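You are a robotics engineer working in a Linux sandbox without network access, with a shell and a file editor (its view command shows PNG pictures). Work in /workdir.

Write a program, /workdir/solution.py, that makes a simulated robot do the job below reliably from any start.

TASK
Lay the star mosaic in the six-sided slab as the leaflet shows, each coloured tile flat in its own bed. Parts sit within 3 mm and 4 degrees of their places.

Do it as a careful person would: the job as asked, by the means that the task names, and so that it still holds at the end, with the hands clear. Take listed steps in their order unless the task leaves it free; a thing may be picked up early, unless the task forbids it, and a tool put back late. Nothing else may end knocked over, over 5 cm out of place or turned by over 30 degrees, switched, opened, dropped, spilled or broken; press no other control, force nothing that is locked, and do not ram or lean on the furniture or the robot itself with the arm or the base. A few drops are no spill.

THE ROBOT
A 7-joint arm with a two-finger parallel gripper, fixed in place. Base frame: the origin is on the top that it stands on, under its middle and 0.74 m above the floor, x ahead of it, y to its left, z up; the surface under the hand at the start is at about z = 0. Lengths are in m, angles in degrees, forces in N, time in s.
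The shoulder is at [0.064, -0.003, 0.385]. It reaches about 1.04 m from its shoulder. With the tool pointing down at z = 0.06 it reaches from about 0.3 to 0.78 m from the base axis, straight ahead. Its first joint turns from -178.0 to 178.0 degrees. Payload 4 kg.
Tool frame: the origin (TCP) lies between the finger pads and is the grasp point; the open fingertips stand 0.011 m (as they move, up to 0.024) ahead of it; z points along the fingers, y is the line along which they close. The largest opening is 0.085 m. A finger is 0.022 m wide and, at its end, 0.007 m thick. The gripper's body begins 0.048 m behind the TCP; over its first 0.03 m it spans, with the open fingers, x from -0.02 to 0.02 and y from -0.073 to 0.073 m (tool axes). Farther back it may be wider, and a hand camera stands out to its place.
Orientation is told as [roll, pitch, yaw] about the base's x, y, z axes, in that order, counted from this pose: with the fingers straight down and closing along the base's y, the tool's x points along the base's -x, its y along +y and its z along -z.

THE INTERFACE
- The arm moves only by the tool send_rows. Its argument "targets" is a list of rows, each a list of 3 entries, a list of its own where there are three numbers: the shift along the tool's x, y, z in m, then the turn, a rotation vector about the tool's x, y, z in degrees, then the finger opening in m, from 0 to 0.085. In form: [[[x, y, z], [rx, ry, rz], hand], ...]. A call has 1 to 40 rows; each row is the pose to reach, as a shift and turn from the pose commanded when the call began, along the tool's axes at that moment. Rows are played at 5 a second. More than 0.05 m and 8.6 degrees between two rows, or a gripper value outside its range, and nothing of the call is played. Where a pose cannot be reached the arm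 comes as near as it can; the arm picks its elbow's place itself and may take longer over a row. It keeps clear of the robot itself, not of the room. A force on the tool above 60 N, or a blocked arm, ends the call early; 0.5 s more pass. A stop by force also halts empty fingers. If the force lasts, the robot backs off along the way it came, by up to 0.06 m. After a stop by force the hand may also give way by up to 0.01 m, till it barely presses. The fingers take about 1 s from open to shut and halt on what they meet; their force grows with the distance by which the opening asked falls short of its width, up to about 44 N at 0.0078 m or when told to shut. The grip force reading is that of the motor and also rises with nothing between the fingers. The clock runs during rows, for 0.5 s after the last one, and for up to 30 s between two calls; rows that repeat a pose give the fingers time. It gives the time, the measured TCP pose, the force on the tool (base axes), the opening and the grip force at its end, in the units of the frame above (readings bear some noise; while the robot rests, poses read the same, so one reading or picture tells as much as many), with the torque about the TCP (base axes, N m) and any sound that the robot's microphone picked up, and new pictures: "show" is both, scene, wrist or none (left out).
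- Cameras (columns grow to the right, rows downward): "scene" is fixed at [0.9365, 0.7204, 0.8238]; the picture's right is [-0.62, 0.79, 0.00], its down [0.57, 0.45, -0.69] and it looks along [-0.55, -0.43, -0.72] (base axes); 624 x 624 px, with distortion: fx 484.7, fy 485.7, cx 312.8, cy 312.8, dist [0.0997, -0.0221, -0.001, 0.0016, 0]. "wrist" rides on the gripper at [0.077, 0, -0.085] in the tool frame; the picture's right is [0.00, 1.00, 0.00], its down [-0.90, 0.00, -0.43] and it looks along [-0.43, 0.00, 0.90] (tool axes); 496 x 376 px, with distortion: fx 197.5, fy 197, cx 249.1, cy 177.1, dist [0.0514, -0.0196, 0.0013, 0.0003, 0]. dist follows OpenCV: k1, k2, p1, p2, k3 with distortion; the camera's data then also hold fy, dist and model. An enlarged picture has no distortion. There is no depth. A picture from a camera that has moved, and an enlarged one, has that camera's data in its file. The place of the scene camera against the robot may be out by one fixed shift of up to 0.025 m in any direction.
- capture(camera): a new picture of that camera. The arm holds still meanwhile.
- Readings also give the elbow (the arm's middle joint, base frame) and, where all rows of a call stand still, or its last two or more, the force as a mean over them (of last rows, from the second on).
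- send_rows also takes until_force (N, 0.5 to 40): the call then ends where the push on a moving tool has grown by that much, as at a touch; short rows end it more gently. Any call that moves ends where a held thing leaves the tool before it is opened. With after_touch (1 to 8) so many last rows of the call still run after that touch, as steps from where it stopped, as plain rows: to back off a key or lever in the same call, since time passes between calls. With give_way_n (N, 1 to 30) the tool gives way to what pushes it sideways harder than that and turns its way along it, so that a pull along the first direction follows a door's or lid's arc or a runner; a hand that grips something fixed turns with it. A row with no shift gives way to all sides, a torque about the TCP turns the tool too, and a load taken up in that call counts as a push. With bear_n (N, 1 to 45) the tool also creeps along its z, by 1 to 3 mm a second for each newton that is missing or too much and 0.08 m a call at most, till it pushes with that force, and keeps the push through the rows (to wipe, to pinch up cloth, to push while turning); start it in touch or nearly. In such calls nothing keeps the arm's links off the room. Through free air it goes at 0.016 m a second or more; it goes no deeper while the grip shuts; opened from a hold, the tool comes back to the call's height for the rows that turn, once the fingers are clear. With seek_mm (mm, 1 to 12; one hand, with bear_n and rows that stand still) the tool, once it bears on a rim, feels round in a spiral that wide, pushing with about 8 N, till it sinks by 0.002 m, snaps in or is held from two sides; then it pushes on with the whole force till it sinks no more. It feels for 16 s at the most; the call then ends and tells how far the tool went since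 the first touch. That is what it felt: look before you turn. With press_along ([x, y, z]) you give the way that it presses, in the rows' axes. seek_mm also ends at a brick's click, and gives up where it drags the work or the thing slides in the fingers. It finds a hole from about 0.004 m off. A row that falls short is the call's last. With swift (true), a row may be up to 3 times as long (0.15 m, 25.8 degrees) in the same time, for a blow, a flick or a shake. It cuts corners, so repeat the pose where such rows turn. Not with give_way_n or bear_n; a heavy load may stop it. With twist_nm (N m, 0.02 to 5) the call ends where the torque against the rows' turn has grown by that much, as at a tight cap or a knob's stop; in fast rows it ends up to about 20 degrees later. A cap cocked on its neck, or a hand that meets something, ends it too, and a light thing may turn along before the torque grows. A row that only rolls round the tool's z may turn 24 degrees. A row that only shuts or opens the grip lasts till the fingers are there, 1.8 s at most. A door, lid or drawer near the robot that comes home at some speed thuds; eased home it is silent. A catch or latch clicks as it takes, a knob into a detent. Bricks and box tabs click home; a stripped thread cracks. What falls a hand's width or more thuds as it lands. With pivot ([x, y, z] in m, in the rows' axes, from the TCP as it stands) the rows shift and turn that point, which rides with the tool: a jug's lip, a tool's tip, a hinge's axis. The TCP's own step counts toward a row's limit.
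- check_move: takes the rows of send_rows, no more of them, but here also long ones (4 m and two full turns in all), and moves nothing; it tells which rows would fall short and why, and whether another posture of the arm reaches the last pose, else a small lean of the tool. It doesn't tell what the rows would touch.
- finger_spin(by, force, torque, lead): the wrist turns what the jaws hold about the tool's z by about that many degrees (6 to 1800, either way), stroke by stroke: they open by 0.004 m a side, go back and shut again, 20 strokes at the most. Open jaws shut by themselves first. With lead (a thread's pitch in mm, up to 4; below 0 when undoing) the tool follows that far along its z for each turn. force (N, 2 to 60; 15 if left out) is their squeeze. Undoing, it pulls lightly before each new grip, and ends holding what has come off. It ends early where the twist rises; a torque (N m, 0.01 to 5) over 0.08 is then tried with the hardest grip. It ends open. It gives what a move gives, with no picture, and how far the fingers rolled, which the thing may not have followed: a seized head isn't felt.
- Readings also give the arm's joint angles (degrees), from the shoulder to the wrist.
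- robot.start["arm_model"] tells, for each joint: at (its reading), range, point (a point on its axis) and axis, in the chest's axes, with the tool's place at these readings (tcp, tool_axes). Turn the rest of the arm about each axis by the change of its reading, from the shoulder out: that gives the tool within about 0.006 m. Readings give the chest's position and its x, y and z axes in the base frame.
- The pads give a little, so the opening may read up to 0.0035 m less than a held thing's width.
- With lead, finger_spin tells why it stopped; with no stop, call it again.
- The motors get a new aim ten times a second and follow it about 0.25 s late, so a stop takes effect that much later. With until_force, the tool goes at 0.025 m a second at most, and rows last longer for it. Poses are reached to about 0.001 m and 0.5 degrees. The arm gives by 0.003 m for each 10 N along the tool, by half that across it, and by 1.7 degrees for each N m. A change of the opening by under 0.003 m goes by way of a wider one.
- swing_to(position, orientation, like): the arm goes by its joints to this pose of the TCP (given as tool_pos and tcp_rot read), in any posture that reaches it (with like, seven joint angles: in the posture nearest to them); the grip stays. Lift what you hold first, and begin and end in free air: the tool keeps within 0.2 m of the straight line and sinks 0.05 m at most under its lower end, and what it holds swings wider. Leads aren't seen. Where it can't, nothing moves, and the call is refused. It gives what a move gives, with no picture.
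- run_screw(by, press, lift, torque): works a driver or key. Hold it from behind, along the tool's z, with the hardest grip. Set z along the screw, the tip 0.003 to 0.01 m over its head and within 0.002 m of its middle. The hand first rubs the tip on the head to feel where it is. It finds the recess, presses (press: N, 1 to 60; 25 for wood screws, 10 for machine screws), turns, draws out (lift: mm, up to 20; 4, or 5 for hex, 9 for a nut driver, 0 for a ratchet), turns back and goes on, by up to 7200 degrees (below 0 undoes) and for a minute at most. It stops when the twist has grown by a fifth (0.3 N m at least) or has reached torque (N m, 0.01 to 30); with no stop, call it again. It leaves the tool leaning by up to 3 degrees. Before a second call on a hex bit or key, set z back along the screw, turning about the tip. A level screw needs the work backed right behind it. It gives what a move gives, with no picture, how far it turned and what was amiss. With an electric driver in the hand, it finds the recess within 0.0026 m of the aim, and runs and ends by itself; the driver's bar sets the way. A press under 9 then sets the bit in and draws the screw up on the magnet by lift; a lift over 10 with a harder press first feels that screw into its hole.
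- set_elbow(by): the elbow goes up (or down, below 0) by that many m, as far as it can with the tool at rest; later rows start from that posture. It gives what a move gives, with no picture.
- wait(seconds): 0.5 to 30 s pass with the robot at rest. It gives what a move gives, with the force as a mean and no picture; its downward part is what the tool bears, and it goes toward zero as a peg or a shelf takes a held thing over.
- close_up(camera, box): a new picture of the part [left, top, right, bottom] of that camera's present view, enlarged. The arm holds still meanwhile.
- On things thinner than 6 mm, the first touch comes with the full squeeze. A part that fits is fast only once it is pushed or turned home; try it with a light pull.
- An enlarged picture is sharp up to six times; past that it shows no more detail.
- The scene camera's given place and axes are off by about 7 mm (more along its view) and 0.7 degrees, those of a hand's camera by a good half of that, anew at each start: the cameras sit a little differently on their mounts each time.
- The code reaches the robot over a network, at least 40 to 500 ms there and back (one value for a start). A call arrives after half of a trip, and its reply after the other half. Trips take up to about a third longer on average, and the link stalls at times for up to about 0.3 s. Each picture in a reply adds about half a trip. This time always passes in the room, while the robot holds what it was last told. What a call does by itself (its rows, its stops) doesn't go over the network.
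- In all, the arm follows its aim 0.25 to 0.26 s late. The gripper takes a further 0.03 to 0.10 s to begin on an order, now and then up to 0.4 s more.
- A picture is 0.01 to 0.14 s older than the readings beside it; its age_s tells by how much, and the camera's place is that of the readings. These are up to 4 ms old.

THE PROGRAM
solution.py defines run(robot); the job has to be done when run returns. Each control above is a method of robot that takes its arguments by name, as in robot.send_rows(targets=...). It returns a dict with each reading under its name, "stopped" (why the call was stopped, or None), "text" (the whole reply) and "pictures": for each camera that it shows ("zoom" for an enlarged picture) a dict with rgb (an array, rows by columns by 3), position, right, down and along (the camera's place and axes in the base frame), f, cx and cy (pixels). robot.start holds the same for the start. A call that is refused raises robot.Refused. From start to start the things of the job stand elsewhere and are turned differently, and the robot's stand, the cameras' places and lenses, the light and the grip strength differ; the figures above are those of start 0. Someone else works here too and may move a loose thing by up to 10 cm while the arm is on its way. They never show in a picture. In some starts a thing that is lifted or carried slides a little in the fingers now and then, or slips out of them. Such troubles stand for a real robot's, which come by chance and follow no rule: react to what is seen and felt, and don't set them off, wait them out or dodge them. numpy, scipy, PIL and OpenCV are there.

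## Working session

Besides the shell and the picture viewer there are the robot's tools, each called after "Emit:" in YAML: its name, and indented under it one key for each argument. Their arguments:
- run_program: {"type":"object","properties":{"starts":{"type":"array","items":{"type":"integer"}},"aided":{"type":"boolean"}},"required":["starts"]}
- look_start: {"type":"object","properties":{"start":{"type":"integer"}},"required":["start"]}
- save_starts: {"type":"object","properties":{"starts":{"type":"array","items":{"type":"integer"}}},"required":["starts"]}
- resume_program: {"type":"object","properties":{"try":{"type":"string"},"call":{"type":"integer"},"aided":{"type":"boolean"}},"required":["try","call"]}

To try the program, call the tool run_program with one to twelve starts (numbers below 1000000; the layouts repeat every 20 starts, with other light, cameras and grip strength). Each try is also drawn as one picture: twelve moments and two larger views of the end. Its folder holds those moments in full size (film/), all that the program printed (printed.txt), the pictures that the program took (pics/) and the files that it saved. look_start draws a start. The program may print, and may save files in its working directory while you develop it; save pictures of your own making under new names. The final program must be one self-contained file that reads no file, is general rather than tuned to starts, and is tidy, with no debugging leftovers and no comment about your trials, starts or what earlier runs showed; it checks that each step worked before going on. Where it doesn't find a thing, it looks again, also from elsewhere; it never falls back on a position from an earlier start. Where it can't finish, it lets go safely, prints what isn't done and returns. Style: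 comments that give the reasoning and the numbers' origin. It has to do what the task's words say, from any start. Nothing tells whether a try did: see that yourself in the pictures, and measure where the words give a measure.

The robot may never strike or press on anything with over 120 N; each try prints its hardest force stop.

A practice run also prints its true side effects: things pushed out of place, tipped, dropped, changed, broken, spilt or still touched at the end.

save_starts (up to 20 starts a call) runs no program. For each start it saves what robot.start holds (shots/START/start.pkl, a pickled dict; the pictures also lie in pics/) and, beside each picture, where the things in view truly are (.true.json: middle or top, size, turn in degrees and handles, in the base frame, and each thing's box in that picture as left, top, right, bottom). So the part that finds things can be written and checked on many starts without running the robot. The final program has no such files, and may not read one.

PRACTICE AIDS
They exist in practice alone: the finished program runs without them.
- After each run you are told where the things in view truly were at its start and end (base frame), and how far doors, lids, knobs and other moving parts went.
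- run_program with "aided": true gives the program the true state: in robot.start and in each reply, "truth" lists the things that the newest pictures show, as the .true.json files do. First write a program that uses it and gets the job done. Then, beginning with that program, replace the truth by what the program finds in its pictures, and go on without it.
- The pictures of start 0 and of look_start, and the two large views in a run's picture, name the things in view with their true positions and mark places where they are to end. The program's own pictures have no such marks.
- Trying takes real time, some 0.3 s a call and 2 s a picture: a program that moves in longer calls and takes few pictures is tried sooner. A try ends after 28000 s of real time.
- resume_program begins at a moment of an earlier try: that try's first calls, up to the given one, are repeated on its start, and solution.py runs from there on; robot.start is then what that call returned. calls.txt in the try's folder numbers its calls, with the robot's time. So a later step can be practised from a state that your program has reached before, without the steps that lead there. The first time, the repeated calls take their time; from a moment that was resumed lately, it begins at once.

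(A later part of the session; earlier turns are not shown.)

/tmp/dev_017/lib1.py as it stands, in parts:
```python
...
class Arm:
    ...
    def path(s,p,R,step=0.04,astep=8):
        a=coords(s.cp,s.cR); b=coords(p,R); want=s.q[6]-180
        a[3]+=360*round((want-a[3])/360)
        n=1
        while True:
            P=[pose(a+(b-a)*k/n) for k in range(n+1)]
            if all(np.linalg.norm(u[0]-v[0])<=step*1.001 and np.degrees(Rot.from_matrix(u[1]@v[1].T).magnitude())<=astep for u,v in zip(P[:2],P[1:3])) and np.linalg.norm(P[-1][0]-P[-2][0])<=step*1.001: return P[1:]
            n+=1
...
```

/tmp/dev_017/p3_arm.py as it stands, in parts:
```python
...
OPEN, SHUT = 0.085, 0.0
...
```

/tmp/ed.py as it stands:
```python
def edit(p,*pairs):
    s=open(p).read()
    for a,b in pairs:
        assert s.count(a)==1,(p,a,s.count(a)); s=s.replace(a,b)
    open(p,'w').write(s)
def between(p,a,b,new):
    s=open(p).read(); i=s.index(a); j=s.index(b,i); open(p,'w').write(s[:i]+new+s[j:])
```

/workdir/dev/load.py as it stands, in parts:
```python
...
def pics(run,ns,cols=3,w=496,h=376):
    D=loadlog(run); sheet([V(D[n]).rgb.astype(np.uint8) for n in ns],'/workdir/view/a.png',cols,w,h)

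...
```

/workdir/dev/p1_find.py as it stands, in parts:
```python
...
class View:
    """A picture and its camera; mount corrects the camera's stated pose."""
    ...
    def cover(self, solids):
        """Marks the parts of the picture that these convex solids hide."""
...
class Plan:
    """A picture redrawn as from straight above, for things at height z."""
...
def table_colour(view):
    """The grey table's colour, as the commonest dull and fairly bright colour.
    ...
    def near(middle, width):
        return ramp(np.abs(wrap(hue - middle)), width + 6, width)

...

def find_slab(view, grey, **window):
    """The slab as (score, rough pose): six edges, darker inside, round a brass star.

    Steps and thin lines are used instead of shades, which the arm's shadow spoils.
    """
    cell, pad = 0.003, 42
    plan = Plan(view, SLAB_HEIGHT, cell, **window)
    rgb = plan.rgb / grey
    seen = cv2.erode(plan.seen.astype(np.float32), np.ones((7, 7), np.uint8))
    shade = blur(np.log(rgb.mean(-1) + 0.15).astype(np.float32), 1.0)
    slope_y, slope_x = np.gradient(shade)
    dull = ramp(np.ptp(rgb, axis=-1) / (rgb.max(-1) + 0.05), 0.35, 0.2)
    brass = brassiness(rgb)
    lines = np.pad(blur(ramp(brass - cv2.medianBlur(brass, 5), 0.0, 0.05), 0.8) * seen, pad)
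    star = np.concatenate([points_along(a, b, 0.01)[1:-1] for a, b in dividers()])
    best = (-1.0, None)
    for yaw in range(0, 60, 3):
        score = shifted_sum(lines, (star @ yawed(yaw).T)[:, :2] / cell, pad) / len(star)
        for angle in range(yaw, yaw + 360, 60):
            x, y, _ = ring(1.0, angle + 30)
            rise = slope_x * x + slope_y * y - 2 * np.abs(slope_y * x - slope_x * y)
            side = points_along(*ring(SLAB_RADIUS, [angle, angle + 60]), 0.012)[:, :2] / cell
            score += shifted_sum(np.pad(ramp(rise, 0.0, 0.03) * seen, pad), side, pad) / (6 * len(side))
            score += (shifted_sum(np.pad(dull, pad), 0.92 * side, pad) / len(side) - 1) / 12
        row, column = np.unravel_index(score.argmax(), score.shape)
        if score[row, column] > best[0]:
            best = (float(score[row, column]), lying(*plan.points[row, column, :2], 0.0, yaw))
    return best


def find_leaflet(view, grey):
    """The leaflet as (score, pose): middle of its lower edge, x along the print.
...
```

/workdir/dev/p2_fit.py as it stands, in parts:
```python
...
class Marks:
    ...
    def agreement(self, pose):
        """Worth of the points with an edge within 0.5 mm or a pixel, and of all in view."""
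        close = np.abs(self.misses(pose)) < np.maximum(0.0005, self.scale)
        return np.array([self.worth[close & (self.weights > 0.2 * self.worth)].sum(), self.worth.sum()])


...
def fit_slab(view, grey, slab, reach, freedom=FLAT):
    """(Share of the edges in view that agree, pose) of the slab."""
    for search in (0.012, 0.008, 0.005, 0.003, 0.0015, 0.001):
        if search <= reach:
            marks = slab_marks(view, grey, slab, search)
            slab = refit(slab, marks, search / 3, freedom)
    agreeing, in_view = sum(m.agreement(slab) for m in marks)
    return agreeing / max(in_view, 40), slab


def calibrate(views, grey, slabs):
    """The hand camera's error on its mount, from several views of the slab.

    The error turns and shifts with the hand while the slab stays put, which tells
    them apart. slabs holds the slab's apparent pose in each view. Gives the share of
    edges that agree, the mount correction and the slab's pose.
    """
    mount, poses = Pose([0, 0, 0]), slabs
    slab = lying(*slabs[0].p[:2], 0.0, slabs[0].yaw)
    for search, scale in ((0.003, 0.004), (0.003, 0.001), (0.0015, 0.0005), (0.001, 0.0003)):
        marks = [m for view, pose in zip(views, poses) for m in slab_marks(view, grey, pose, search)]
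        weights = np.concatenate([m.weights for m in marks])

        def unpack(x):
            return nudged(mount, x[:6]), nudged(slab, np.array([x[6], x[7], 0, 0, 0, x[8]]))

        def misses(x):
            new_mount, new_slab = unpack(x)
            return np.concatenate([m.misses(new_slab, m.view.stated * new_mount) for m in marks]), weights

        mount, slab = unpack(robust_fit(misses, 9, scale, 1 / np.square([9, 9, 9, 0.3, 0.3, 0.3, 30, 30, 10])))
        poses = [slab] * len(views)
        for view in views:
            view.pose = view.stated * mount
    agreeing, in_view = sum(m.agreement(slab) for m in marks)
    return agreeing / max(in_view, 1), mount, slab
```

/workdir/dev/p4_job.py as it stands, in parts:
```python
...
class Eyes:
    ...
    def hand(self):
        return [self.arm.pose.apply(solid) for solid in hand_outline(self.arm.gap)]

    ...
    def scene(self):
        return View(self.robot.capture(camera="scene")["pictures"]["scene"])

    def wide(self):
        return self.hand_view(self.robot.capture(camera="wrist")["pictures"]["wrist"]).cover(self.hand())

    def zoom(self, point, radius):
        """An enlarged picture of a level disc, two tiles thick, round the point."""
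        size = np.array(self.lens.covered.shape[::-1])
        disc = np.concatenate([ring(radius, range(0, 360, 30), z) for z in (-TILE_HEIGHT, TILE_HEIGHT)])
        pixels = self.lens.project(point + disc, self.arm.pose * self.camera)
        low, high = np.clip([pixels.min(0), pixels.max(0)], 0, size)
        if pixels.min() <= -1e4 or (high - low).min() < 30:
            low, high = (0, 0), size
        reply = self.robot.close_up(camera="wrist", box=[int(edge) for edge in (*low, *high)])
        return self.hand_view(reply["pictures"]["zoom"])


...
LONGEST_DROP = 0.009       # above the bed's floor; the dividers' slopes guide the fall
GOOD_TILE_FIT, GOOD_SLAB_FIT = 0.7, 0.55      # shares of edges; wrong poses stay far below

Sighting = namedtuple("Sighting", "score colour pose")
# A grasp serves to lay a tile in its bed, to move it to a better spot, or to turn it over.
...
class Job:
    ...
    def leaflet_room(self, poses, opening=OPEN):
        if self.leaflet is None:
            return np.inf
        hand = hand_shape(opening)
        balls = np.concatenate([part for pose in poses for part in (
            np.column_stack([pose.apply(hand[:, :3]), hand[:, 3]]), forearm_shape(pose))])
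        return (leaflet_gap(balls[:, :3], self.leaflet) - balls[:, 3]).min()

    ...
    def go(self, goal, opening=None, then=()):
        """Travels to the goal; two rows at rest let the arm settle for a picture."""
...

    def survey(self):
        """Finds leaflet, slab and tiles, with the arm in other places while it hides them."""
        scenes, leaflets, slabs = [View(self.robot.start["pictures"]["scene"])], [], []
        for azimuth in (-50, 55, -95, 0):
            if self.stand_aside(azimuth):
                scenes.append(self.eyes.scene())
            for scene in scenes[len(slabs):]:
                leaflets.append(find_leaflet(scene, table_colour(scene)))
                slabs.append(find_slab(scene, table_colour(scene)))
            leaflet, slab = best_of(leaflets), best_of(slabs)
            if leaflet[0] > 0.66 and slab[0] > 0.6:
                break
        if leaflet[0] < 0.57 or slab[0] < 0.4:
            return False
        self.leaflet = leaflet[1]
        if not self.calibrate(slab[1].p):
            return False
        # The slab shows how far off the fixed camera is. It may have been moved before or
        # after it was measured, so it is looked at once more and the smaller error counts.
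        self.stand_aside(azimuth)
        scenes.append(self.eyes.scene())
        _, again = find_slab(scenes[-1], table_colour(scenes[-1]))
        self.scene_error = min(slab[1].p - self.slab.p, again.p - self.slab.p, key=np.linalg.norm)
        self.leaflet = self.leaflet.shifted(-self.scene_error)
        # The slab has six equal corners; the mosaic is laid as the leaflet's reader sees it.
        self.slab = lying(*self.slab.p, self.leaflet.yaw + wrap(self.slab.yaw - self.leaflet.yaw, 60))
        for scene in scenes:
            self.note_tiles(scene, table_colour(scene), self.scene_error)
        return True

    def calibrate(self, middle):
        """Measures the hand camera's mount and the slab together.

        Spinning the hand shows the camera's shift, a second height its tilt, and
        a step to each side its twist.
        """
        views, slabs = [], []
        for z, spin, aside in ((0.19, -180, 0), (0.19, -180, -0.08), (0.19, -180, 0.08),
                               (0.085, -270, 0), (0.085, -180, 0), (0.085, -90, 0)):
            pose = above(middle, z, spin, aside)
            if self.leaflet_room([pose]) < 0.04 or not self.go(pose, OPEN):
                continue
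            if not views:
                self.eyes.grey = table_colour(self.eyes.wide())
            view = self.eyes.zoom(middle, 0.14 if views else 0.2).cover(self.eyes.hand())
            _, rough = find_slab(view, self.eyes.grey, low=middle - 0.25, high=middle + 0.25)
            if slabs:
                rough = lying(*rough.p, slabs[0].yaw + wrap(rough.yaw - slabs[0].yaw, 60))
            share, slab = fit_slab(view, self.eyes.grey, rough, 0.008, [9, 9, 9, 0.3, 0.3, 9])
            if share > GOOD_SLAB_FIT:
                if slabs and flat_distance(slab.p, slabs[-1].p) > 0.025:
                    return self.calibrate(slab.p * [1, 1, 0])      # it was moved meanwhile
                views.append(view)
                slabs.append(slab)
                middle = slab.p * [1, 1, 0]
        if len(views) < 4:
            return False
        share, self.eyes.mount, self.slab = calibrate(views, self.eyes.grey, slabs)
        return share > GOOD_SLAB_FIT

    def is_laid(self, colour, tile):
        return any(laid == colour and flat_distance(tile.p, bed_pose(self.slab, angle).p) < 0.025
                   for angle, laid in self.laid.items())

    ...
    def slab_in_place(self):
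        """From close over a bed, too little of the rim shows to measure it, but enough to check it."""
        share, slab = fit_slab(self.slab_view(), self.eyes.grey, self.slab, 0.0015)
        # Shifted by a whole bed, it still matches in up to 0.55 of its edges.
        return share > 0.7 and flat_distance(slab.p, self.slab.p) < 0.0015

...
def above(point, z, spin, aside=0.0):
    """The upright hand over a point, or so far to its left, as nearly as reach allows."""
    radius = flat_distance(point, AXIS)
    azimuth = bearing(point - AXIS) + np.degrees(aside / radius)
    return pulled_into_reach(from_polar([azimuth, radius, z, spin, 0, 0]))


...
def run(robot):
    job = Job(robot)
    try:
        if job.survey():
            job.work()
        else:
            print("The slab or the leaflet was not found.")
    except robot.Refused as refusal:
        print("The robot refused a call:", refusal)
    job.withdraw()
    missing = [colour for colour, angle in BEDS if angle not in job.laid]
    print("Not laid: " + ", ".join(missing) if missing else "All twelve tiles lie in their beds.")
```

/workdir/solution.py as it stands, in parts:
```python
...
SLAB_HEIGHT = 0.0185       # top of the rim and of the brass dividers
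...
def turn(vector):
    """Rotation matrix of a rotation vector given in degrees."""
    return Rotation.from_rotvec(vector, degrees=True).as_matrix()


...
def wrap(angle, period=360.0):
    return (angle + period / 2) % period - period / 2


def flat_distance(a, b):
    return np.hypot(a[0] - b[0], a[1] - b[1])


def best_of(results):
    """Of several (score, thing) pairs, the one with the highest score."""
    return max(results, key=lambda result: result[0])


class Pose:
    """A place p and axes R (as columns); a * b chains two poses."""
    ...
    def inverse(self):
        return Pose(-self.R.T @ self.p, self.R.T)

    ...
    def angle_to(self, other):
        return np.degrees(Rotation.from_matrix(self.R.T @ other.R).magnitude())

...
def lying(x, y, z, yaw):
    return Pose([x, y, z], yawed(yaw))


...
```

View /workdir/runs/019_start317/film.png

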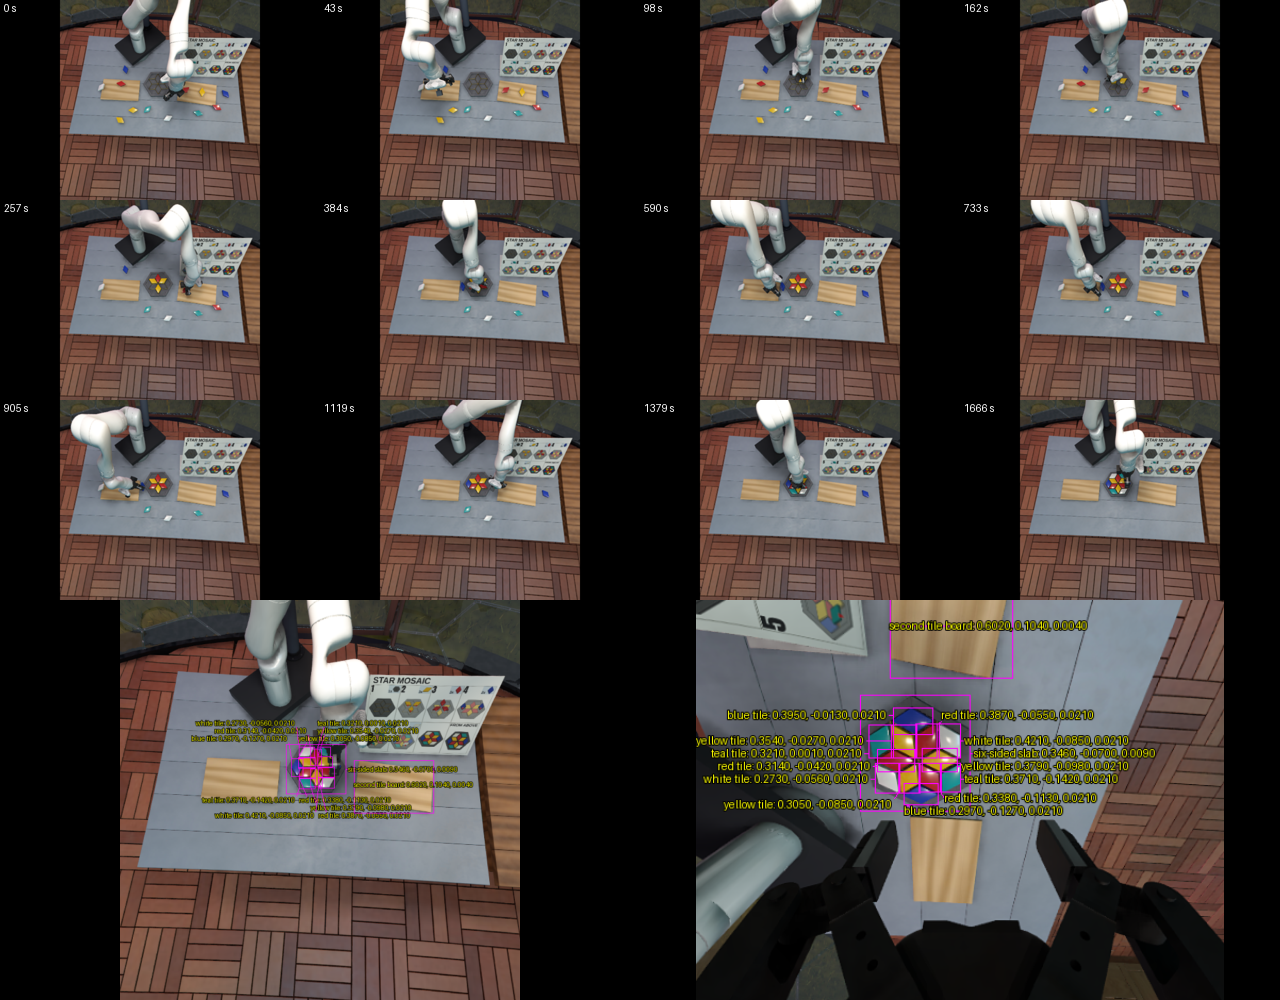

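```bash
cd /workdir && cp solution.py /tmp/solution_019.py && python - <<'E'
import sys; sys.path.insert(0,'/tmp')
from ed import *
edit('dev/p1_find.py',
('def find_slab(view, grey, **window):','def find_slab(view, grey, z=0.0, **window):'),
('plan = Plan(view, SLAB_HEIGHT, cell, **window)','plan = Plan(view, z + SLAB_HEIGHT, cell, **window)'),
('''lying(*plan.points[row, column, :2], 0.0, yaw))
    return best


def find_leaflet''','''lying(*plan.points[row, column, :2], z, yaw))
    return best


def find_leaflet'''))
edit('dev/p2_fit.py',
('''def calibrate(views, grey, slabs):''','''def apparent_slab(view, grey, near):
    """(Share of edges that agree, pose) of the slab as the uncalibrated hand camera sees it.

    That camera's place is out by some 6 mm along its view, and at times by thrice that,
    so the slab seems to float or to be sunk. One fit makes up for 8 mm or so.
    """
    best = (-1.0, None)
    for z in near[2] + np.array([0, 0.01, -0.01, 0.02, -0.02, 0.03, -0.03]):
        if best[0] < 0.85:
            _, rough = find_slab(view, grey, z, low=near - 0.25, high=near + 0.25)
            best = best_of([best, fit_slab(view, grey, rough, 0.008, [9, 9, 9, 0.3, 0.3, 9])])
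    return best


def calibrate(views, grey, slabs):'''),
('''    mount, poses = Pose([0, 0, 0]), slabs
    slab = lying(*slabs[0].p[:2], 0.0, slabs[0].yaw)
''','''    mount, slab = Pose([0, 0, 0]), lying(*slabs[0].p[:2], 0.0, slabs[0].yaw)
    # All views have to call the same corner the first one.
    poses = [pose * lying(0, 0, 0, 60 * round((slab.yaw - pose.yaw) / 60)) for pose in slabs]
'''))
edit('dev/p4_job.py',
('''            _, rough = find_slab(view, self.eyes.grey, low=middle - 0.25, high=middle + 0.25)
            if slabs:
                rough = lying(*rough.p, slabs[0].yaw + wrap(rough.yaw - slabs[0].yaw, 60))
            share, slab = fit_slab(view, self.eyes.grey, rough, 0.008, [9, 9, 9, 0.3, 0.3, 9])
''','''            share, slab = apparent_slab(view, self.eyes.grey, slabs[-1].p if slabs else middle)
'''))
E
cat > /tmp/r315.py <<'E'
import sys,json,glob; sys.path.insert(0,'/workdir/dev')
from load import *
def P(d,n):
    p=json.load(open(d+n+'.json')); p['rgb']=cv2.imread(d+n+'.png')[...,::-1]; return p
rng=np.random.default_rng(int(sys.argv[1]))
for d in sys.argv[2:]:
  d=d+'/pics/'
  names=sorted((f.split('/')[-1][:-4] for f in glob.glob(d+'*.png')),key=lambda n:int(n.split('_')[0]))
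  g=table_colour(View(P(d,[n for n in names if 'wrist' in n][1])))
  Z=[P(d,n) for n in names if 'zoom' in n][:6]
  v=View(Z[0]); mid0=(v.pose.p-v.pose.R[:,2]*v.pose.p[2]/v.pose.R[2,2])
  ref=None
  for k in range(4):
    err=Pose([0,0,0]) if k==0 else Pose(rng.normal(size=3)*[.004,.004,0]+[0,0,rng.choice([-1,1])*rng.uniform(.012,.022)],turn(rng.normal(size=3)*.6))
    views=[];slabs=[];sh=[];mid=mid0 if ref is None else ref.p; t=time.time(); jump=0
    for p in Z:
        q=View(p).stated*err; v=View(dict(p,position=q.p,right=q.R[:,0],down=q.R[:,1],along=q.R[:,2]))
        s,pose=apparent_slab(v,g,slabs[-1].p if slabs else mid); sh.append(round(s,2))
        if s>GOOD_SLAB_FIT:
            if slabs: jump=max(jump,flat_distance(pose.p,slabs[-1].p))
            views.append(v); slabs.append(pose)
    s,mount,slab=calibrate(views,g,slabs)
    if ref is None: ref=slab; m0=mount
    res=m0.inverse()*err*mount
    print(d[-9:-6],np.array(sh),'jump %.0f'%(jump*1e3),'%.2f'%s,(mount.p*1e3).round(1),'res',(res.p*1e3).round(1),'%.2f'%res.angle_to(Pose([0,0,0])),'slab',((slab.p-ref.p)*1e3).round(1)[:2],'%.1fs'%(time.time()-t))
E
nproc; i=0; for s in runs/019_start315 runs/019_start310 runs/019_start316 runs/018_start302 runs/018_start304 runs/019_start318; do i=$((i+1)); python /tmp/r315.py $i $s > /tmp/o$i.txt 2>&1 & done; wait; cat /tmp/o[1-6].txt
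```

```text
2
315 [1.   0.98 0.95 0.95 0.95 0.95] jump 10 0.97 [ 1.1 -0.7 14.9] res [0. 0. 0.] 0.00 slab [0. 0.] 3.6s
315 [1.   0.98 0.95 0.95 0.95 0.95] jump 5 0.97 [-0.3 -4.  -0.2] res [0. 0. 0.] 0.00 slab [-0.  0.] 4.5s
315 [1.   0.98 0.95 0.95 0.96 0.95] jump 6 0.97 [-0.4 -1.9 -2.5] res [-0.  0.  0.] 0.00 slab [-0.  0.] 4.8s
315 [1.   0.98 0.95 0.95 0.95 0.95] jump 2 0.97 [-1.3 -0.8  0.3] res [-0.  0.  0.] 0.00 slab [-0. -0.] 3.5s
310 [1.   0.91 0.96 0.95 0.94 0.94] jump 4 0.95 [ 0.7  4.  -3.3] res [-0.  0.  0.] 0.00 slab [0. 0.] 4.7s
310 [1.   0.91 0.96 0.95 0.94 0.95] jump 22 0.95 [ 0.1  6.2 14.6] res [ 0.  0. -0.] 0.00 slab [0. 0.] 4.8s
310 [1.   0.91 0.96 0.95 0.94 0.94] jump 15 0.95 [-0.3  6.1 10.2] res [ 0. -0. -0.] 0.00 slab [-0. -0.] 4.8s
310 [1.   0.91 0.96 0.95 0.94 0.94] jump 13 0.95 [ 1.1  1.9 10.5] res [-0.  0. -0.] 0.00 slab [-0. -0.] 3.1s
316 [1.   0.99 0.95 0.96 0.94 0.91] jump 3 0.96 [ 0.2 -1.1 -0.2] res [0. 0. 0.] 0.00 slab [0. 0.] 4.6s
316 [1.   0.99 0.95 0.95 0.94 0.91] jump 8 0.96 [ -8.3   9.1 -12.9] res [ 0. -0. -0.] 0.00 slab [-0. -0.] 4.5s
316 [1.   0.99 0.95 0.95 0.94 0.91] jump 34 0.96 [  3.7 -14.3 -17.4] res [-0. -0. -0.] 0.00 slab [-0.  0.] 4.0s
316 [1.   0.99 0.95 0.95 0.94 0.91] jump 17 0.96 [  2.   -3.1 -15.1] res [-0. -0. -0.] 0.00 slab [-0. -0.] 3.3s
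302 [0.98 0.99 0.96 0.97 0.95 0.94] jump 8 0.96 [-3.1 -1.3 10.6] res [ 0. -0.  0.] 0.00 slab [0. 0.] 4.6s
302 [0.98 0.99 0.96 0.96 0.95 0.94] jump 5 0.96 [-0.5 -0.6 -7.5] res [ 0. -0. -0.] 0.00 slab [0. 0.] 4.8s
302 [0.98 0.99 0.96 0.96 0.95 0.95] jump 19 0.96 [ 3.2 -2.2 27.4] res [ 0. -0.  0.] 0.00 slab [0. 0.] 5.4s
302 [0.98 0.99 0.96 0.97 0.95 0.94] jump 16 0.96 [-12.1   6.4  -7.4] res [ 0. -0.  0.] 0.00 slab [0. 0.] 2.5s
304 [0.97 0.98 0.88 0.94 0.96 0.9 ] jump 4 0.93 [ 0.8  3.2 -6.1] res [ 0. -0.  0.] 0.00 slab [0. 0.] 4.7s
304 [0.97 0.98 0.88 0.94 0.95 0.89] jump 10 0.93 [  3.8   8.5 -18.7] res [-0.  0.  0.] 0.00 slab [-0.  0.] 4.5s
304 [0.97 0.98 0.9  0.94 0.96 0.9 ] jump 9 0.93 [-2.4 -3.4  8.2] res [-0.  0. -0.] 0.00 slab [-0.  0.] 4.8s
304 [0.97 0.98 0.9  0.94 0.96 0.9 ] jump 13 0.93 [  7.8   3.7 -18.6] res [-0.  0. -0.] 0.00 slab [-0.  0.] 3.3s
318 [1.   0.99 0.98 0.95 0.97 0.96] jump 7 0.97 [-1.2 -3.2 -1.8] res [0. 0. 0.] 0.00 slab [0. 0.] 4.5s
318 [1.   0.99 0.98 0.95 0.96 0.96] jump 35 0.97 [ -5.3 -10.2 -23.8] res [ 0. -0.  0.] 0.00 slab [ 0. -0.] 4.6s
318 [1.   0.99 0.98 0.95 0.96 0.96] jump 3 0.98 [-3.5 -9.2 18.7] res [ 0.  0. -0.] 0.00 slab [0. 0.] 4.3s
318 [1.   0.99 0.98 0.95 0.96 0.96] jump 17 0.97 [ -2.4  -0.9 -18.2] res [ 0.  0. -0.] 0.00 slab [0. 0.] 2.9s
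```

```bash
cd /workdir && python - <<'E'
import sys; sys.path.insert(0,'/tmp')
from ed import *
edit('dev/p2_fit.py',
('''    them apart. slabs holds the slab's apparent pose in each view. Gives the share of
    edges that agree, the mount correction and the slab's pose.
''','''    them apart. slabs holds the slab's apparent pose in each view. Gives the share of
    edges that agree in the worst view, the mount correction and the slab's pose.
'''),
('''    agreeing, in_view = sum(m.agreement(slab) for m in marks)
    return agreeing / max(in_view, 1), mount, slab
''','''    tallies = [sum(m.agreement(slab) for m in marks if m.view is view) for view in views]
    return min(agreeing / max(in_view, 1) for agreeing, in_view in tallies), mount, slab
'''))
between('dev/p4_job.py','    def survey(self):','        for azimuth in (-50, 55','''    def survey(self, twist):
        """Finds leaflet, slab and tiles, with the arm in other places while it hides them."""
        scenes, leaflets, slabs = [self.eyes.scene()], [], []
''')
between('dev/p4_job.py','    def calibrate(self, middle):','    def is_laid','''    def calibrate(self, middle, twist):
        """Measures the hand camera's mount and the slab together.

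        Spinning the hand shows the camera's shift, a second height its tilt, and
        a step to each side its roll. twist turns all the views, for another attempt.
        """
        views, slabs = [], []
        for z, spin, aside in ((0.19, -180, 0), (0.19, -180, -0.08), (0.19, -180, 0.08),
                               (0.085, -270, 0), (0.085, -180, 0), (0.085, -90, 0)):
            pose = above(middle, z, spin + twist, aside)
            if self.leaflet_room([pose]) < 0.04 or not self.go(pose, OPEN):
                continue
            if not views:
                self.eyes.grey = table_colour(self.eyes.wide())
            view = self.eyes.zoom(middle, 0.14 if views else 0.2).cover(self.eyes.hand())
            share, slab = apparent_slab(view, self.eyes.grey, slabs[-1].p if slabs else middle)
            if share > SURE_SLAB_FIT:
                views.append(view)
                slabs.append(slab)
                middle = slab.p * [1, 1, 0]
        if len(views) < 4:
            return False
        share, mount, slab = calibrate(views, self.eyes.grey, slabs)
        if share < SURE_SLAB_FIT:
            return False           # the views disagree, as when the slab was moved between them
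        self.eyes.mount, self.slab = mount, slab
        return True

''')
edit('dev/p4_job.py',
('if not self.calibrate(slab[1].p):','if not self.calibrate(slab[1].p, twist):'),
('''      # shares of edges; wrong poses stay far below
''','''      # shares of edges; wrong poses stay far below
SURE_SLAB_FIT = 0.7        # shifted by a whole bed, the slab still matches in up to 0.55
'''),
('''        # Shifted by a whole bed, it still matches in up to 0.55 of its edges.
        return share > 0.7 and''','''        return share > SURE_SLAB_FIT and'''),
('''        if job.survey():
''','''        if any(job.survey(twist) for twist in (0, 30, -30)):
'''),
('print("The slab or the leaflet was not found.")','print("The slab or the leaflet could not be found and measured.")'))
E
sed -i 's/if s>GOOD_SLAB_FIT/if s>SURE_SLAB_FIT/; s/for k in range(4)/for k in range(int(sys.argv[1])%10)/' /tmp/r315.py
(python /tmp/r315.py 12 runs/018_start30? > /tmp/o1.txt 2>&1 &  python /tmp/r315.py 22 runs/019_start31? > /tmp/o2.txt 2>&1; wait); cat /tmp/o[12].txt; ./build.sh devtail
```

```text
300 [1.   0.98 0.97 0.95 0.97 0.9 ] jump 2 0.89 [ 0.3 -0.4 -4.6] res [0. 0. 0.] 0.00 slab [0. 0.] 1.3s
300 [1.   0.98 0.98 0.95 0.96 0.9 ] jump 4 0.89 [ 0.5 -4.7 10.8] res [-0. -0.  0.] 0.00 slab [0. 0.] 1.4s
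301 [0.99 1.   0.94 0.94 0.96 0.92] jump 10 0.94 [ 3.4  0.2 -1.9] res [0. 0. 0.] 0.00 slab [0. 0.] 1.8s
301 [0.99 1.   0.93 0.94 0.96 0.92] jump 11 0.93 [ 3.8 -4.1 15.5] res [ 0. -0.  0.] 0.00 slab [-0.  0.] 1.4s
302 [0.98 0.99 0.96 0.97 0.95 0.94] jump 8 0.92 [-3.1 -1.3 10.6] res [ 0. -0.  0.] 0.00 slab [0. 0.] 1.3s
302 [0.98 0.99 0.96 0.96 0.95 0.94] jump 20 0.92 [-10.1  -4.8  24.5] res [0. 0. 0.] 0.00 slab [0. 0.] 1.6s
303 [0.99 0.99 0.96 0.95 0.97 0.96] jump 3 0.95 [-1.4 -3.2  3.5] res [0. 0. 0.] 0.00 slab [0. 0.] 1.4s
303 [0.99 0.99 0.96 0.95 0.97 0.96] jump 15 0.95 [-1.1 -1.  21.9] res [0. 0. 0.] 0.00 slab [-0.  0.] 1.6s
304 [0.97 0.98 0.88 0.94 0.96 0.9 ] jump 4 0.84 [ 0.8  3.2 -6.1] res [ 0. -0.  0.] 0.00 slab [0. 0.] 1.4s
304 [0.97 0.98 0.9  0.94 0.95 0.9 ] jump 5 0.84 [ -2.5   5.7 -19.4] res [ 0. -0. -0.] 0.00 slab [ 0. -0.] 1.6s
305 [0.99 0.98 0.96 0.96 0.96 0.97] jump 8 0.96 [ 6.1 -0.  -1.6] res [0. 0. 0.] 0.00 slab [0. 0.] 1.2s
305 [0.99 0.98 0.96 0.96 0.96 0.96] jump 9 0.96 [ 5.7 -7.2 13.7] res [-0. -0. -0.] 0.00 slab [-0. -0.] 1.0s
306 [0.99 0.99 0.99 0.96 0.96 0.96] jump 5 0.95 [ 1.6 -0.2  7.2] res [ 0. -0.  0.] 0.00 slab [0. 0.] 1.3s
306 [0.99 0.99 0.99 0.96 0.95 0.96] jump 8 0.95 [ -0.8   1.4 -10.3] res [ 0.  0. -0.] 0.00 slab [0. 0.] 1.0s
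307 [0.95 0.98 0.97 0.96 0.94 0.94] jump 4 0.94 [ 1.2  0.9 -7.6] res [0. 0. 0.] 0.00 slab [0. 0.] 1.4s
307 [0.94 0.98 0.97 0.96 0.95 0.94] jump 22 0.94 [  3.6  -4.5 -27.5] res [-0.  0.  0.] 0.00 slab [-0. -0.] 1.6s
308 [1.   0.95 0.97 0.96 0.96 0.91] jump 6 0.91 [-4.3  4.1 -4.3] res [0. 0. 0.] 0.00 slab [0. 0.] 2.2s
308 [1.   0.95 0.97 0.96 0.96 0.91] jump 16 0.91 [ -5.    4.3 -22.4] res [-0. -0.  0.] 0.00 slab [-0. -0.] 2.2s
309 [0.99 0.99 0.99 0.96 0.96 0.94] jump 10 0.94 [ -1.2  -1.1 -12.7] res [0. 0. 0.] 0.00 slab [0. 0.] 2.3s
309 [0.99 0.99 0.99 0.96 0.97 0.94] jump 14 0.94 [  5.2   6.4 -32.3] res [-0.  0. -0.] 0.00 slab [0. 0.] 1.9s
310 [1.   0.91 0.96 0.95 0.94 0.94] jump 4 0.91 [ 0.7  4.  -3.3] res [-0.  0.  0.] 0.00 slab [0. 0.] 1.3s
310 [1.   0.91 0.96 0.95 0.94 0.95] jump 17 0.91 [ 6.3  8.5 13.5] res [ 0.  0. -0.] 0.00 slab [-0.  0.] 1.3s
311 [0.97 0.98 0.96 0.94 0.96 0.89] jump 9 0.90 [ 2.7 -1.5 -4.6] res [0. 0. 0.] 0.00 slab [0. 0.] 1.6s
311 [0.97 0.98 0.96 0.94 0.96 0.89] jump 6 0.90 [  4.3   0.9 -17.1] res [ 0. -0. -0.] 0.00 slab [-0. -0.] 1.3s
312 [0.99 0.99 0.95 0.89 0.91 0.93] jump 4 0.92 [-1.4 -0.7 -2.3] res [0. 0. 0.] 0.00 slab [0. 0.] 1.3s
312 [0.99 0.99 0.95 0.89 0.91 0.92] jump 13 0.92 [  0.1   2.8 -23.5] res [ 0. -0. -0.] 0.00 slab [ 0. -0.] 1.3s
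313 [0.99 0.98 0.98 0.97 0.95 0.94] jump 6 0.94 [-0.7  0.7  6.6] res [0. 0. 0.] 0.00 slab [0. 0.] 1.3s
313 [0.99 0.98 0.98 0.97 0.95 0.94] jump 26 0.94 [-0.   3.3 27. ] res [-0.  0. -0.] 0.00 slab [0. 0.] 1.6s
314 [0.96 0.99 0.98 0.96 0.93 0.96] jump 19 0.93 [ -0.1  -9.1 -10.5] res [-0.  0.  0.] 0.00 slab [0. 0.] 1.8s
314 [0.96 0.99 0.98 0.96 0.93 0.96] jump 12 0.93 [-7.4 -6.7 10.2] res [ 0.  0. -0.] 0.00 slab [0. 0.] 1.7s
315 [1.   0.98 0.95 0.95 0.95 0.95] jump 10 0.95 [ 1.1 -0.7 14.9] res [0. 0. 0.] 0.00 slab [0. 0.] 1.4s
315 [1.   0.98 0.95 0.95 0.95 0.95] jump 6 0.95 [ 3.2 -3.   2.6] res [-0.  0. -0.] 0.00 slab [0. 0.] 1.7s
316 [1.   0.99 0.95 0.96 0.94 0.91] jump 3 0.91 [ 0.2 -1.1 -0.2] res [0. 0. 0.] 0.00 slab [0. 0.] 1.5s
316 [1.   0.99 0.95 0.95 0.94 0.91] jump 17 0.91 [-7.3 -4.9 18.7] res [0. 0. 0.] 0.00 slab [0. 0.] 1.7s
317 [0.98 0.95 0.99 0.96 0.97 0.93] jump 7 0.94 [-2.3  1.  -8.7] res [0. 0. 0.] 0.00 slab [0. 0.] 1.5s
317 [0.98 0.95 0.99 0.96 0.97 0.94] jump 12 0.95 [-5.5  7.7  7.8] res [-0. -0. -0.] 0.00 slab [0. 0.] 1.6s
318 [1.   0.99 0.98 0.95 0.97 0.96] jump 7 0.96 [-1.2 -3.2 -1.8] res [0. 0. 0.] 0.00 slab [0. 0.] 1.3s
318 [1.   0.99 0.98 0.95 0.96 0.96] jump 9 0.96 [ 3.1 -1.4 16.1] res [ 0. -0. -0.] 0.00 slab [-0. -0.] 1.3s
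319 [0.99 0.96 0.98 0.91 0.96 0.91] jump 7 0.91 [ 1.1 -1.3 -4.1] res [0. 0. 0.] 0.00 slab [0. 0.] 1.3s
319 [0.99 0.96 0.98 0.91 0.96 0.91] jump 5 0.91 [ 0.1 -7.6 17.8] res [-0.  0.  0.] 0.00 slab [0. 0.] 1.4s
built 1794
```

```bash
cd /workdir && python - <<'E'
import sys; sys.path.insert(0,'/tmp')
from ed import *
edit('dev/p4_job.py',
('''SURE_SLAB_FIT = 0.7        # shifted by a whole bed, the slab still matches in up to 0.55
''',''),
('''        return share > SURE_SLAB_FIT and''','''        # Shifted by a whole bed, it still matches in up to 0.55 of the edges seen from here.
        return share > 0.7 and'''),
('if share > SURE_SLAB_FIT:','if share > GOOD_SLAB_FIT:'),
('if share < SURE_SLAB_FIT:','if share < GOOD_SLAB_FIT:'))
E
sed -i 's/SURE_SLAB_FIT/GOOD_SLAB_FIT/' /tmp/r315.py; ./build.sh devtail; cat dev/sum.sh dev/ep.sh
```

```text
built 1794
#!/bin/bash
for r in runs/$1*; do echo -n "== $r"; grep -h "TEST\|right_wrist\|^fill\|held thing\|square_up\|set_down\|topple\|clear_bed\|its_back -> True\|^= -> False\|seated.*-> False\|find_slab_again" $r/out.txt | awk '{printf "%s ", ($1=="fill"? "\n" $2 $3 $4 ":" : ($1=="STOPPED"||$1=="NOTE"? "SLIP" : ($1=="TEST"? "["$2"]": ($1=="="? "FAILED":$1))))}' | grep -v ': $' ; echo; done
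#!/bin/bash
# episodes (fills) of a run that match a pattern
grep -v "CHECK\|feel -> True\|grip 0\|ELBOW\|colour_of\|= -> \(True\|None\)\|go -> " runs/$1/out.txt | cut -c1-135 | awk -v pat="$2" '/^fill/{k++} {a[k]=a[k] $0 "\n"} $0~pat{m[k]=1} END{for(i=1;i<=k;i++) if(m[i]) printf "%s", a[i]}'
```

Emit:
run_program:
  starts: [315,317]
  aided: true

```text
start 315: the program ran to its end; ended at 640 s after 495 calls; force stops 0; side effects: none; picture: runs/020_start315/film.png
truly, at the start (base frame, m): six-sided slab middle [0.387, 0.073, 0.009], turned 178.0 degrees; yellow tile middle [0.568, -0.293, 0.007], turned -157.0 degrees; red tile middle [0.292, 0.283, 0.015], turned -99.0 degrees; yellow tile middle [0.529, 0.555, 0.007], turned 114.0 degrees; red tile middle [0.286, -0.165, 0.015], turned -109.0 degrees; yellow tile middle [0.207, 0.017, 0.007], turned -126.0 degrees; red tile middle [0.326, 0.431, 0.015], turned -174.0 degrees; blue tile middle [0.218, -0.283, 0.007], turned -78.0 degrees; teal tile middle [0.511, 0.461, 0.007], turned -153.0 degrees; white tile middle [0.393, -0.155, 0.015], turned -64.0 degrees; blue tile middle [0.297, 0.522, 0.015], turned -151.0 degrees; teal tile middle [0.495, -0.111, 0.007], turned -138.0 degrees; white tile middle [0.493, 0.305, 0.007], turned -98.0 degrees; first tile board middle [0.355, -0.195, 0.004], turned 90.0 degrees
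truly, at the end (base frame, m): six-sided slab middle [0.387, 0.073, 0.009], turned 178.0 degrees; yellow tile middle [0.388, 0.116, 0.021], turned -92.0 degrees; red tile middle [0.35, 0.095, 0.021], turned 148.0 degrees; yellow tile middle [0.422, 0.051, 0.021], turned 149.0 degrees; red tile middle [0.425, 0.093, 0.021], turned -151.0 degrees; yellow tile middle [0.348, 0.053, 0.021], turned -152.0 degrees; red tile middle [0.385, 0.029, 0.021], turned -92.0 degrees; blue tile middle [0.426, 0.136, 0.021], turned -32.0 degrees; teal tile middle [0.423, 0.007, 0.021], turned -152.0 degrees; white tile middle [0.312, 0.074, 0.021], turned -93.0 degrees; blue tile middle [0.347, 0.009, 0.021], turned 147.0 degrees; teal tile middle [0.351, 0.139, 0.021], turned -152.0 degrees; white tile middle [0.461, 0.07, 0.021], turned -92.0 degrees; first tile board middle [0.355, -0.195, 0.004], turned 90.0 degrees
A tile slipped out of the fingers and will be looked for again.
All twelve tiles lie in their beds.
sim time 639 real 505 cpu 37 pictures 91

start 317: the program ran to its end; ended at 767 s after 531 calls; force stops 0; side effects: none; picture: runs/020_start317/film.png
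truly, at the start (base frame, m): six-sided slab middle [0.346, -0.07, 0.009], turned -131.0 degrees; yellow tile middle [0.37, -0.467, 0.007], turned 12.0 degrees; red tile middle [0.529, 0.052, 0.015], turned 85.0 degrees; yellow tile middle [0.625, 0.133, 0.015], turned 132.0 degrees; red tile middle [0.151, -0.286, 0.015], turned -138.0 degrees; yellow tile middle [0.376, -0.35, 0.007], turned 49.0 degrees; red tile middle [0.781, 0.127, 0.012], turned -161.0 degrees; blue tile middle [0.074, -0.181, 0.007], turned -28.0 degrees; teal tile middle [0.719, -0.005, 0.007], turned 32.0 degrees; white tile middle [0.072, -0.416, 0.014], turned -82.0 degrees; blue tile middle [0.753, 0.256, 0.007], turned 174.0 degrees; teal tile middle [0.444, -0.266, 0.007], turned 91.0 degrees; white tile middle [0.597, -0.197, 0.007], turned 73.0 degrees; second tile board middle [0.602, 0.104, 0.004], turned 39.0 degrees
truly, at the end (base frame, m): six-sided slab middle [0.346, -0.07, 0.009], turned -131.0 degrees; yellow tile middle [0.306, -0.085, 0.021], turned 19.0 degrees; red tile middle [0.339, -0.113, 0.021], turned 79.0 degrees; yellow tile middle [0.354, -0.028, 0.021], turned 79.0 degrees; red tile middle [0.313, -0.042, 0.021], turned 140.0 degrees; yellow tile middle [0.379, -0.098, 0.021], turned 140.0 degrees; red tile middle [0.386, -0.056, 0.021], turned -161.0 degrees; blue tile middle [0.395, -0.014, 0.021], turned -40.0 degrees; teal tile middle [0.37, -0.142, 0.021], turned 18.0 degrees; white tile middle [0.272, -0.057, 0.021], turned 79.0 degrees; blue tile middle [0.297, -0.127, 0.021], turned -41.0 degrees; teal tile middle [0.322, 0.0, 0.021], turned 20.0 degrees; white tile middle [0.42, -0.084, 0.021], turned 80.0 degrees; second tile board middle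 [0.602, 0.104, 0.004], turned 39.0 degrees
A tile slipped out of the fingers and will be looked for again.
A tile slipped out of the fingers and will be looked for again.
A tile slipped out of the fingers and will be looked for again.
All twelve tiles lie in their beds.
sim time 767 real 596 cpu 39 pictures 99
```

```bash
cd /workdir && cat > /tmp/ep317.py <<'E'
import sys,glob,cv2,json,numpy as np
d=sys.argv[1]; t0,t1=float(sys.argv[2]),float(sys.argv[3]); kinds=sys.argv[4].split(',')
calls=[l.split() for l in open(d+'/calls.txt')]; times=[float(c[1]) for c in calls if c[3] in('capture','close_up')]
F=sorted(glob.glob(d+'/pics/*.png'),key=lambda p:int(p.split('/')[-1].split('_')[0]))[2:]
assert len(F)==len(times),(len(F),len(times))
T=[]
for f,t in zip(F,times):
    if t0<=t<=t1 and any(k in f.split('/')[-1] for k in kinds):
        im=cv2.imread(f); k=200/max(im.shape[:2]); im=cv2.resize(im,None,fx=k,fy=k,interpolation=cv2.INTER_AREA)
        c=np.zeros((165,200,3),np.uint8); c[:min(165,im.shape[0]),:im.shape[1]]=im[:165,:200]
        cv2.putText(c,'%d %s'%(t,f.split('/')[-1][:-4]),(2,12),0,0.42,(0,255,255),1); T.append(c)
print(len(T))
while len(T)%9: T.append(np.zeros_like(T[0]))
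cv2.imwrite('/workdir/view/a.png',np.vstack([np.hstack(T[i:i+9]) for i in range(0,len(T),9)]))
E
python /tmp/ep317.py runs/019_start317 330 1100 zoom,scene
```

```text
106
```

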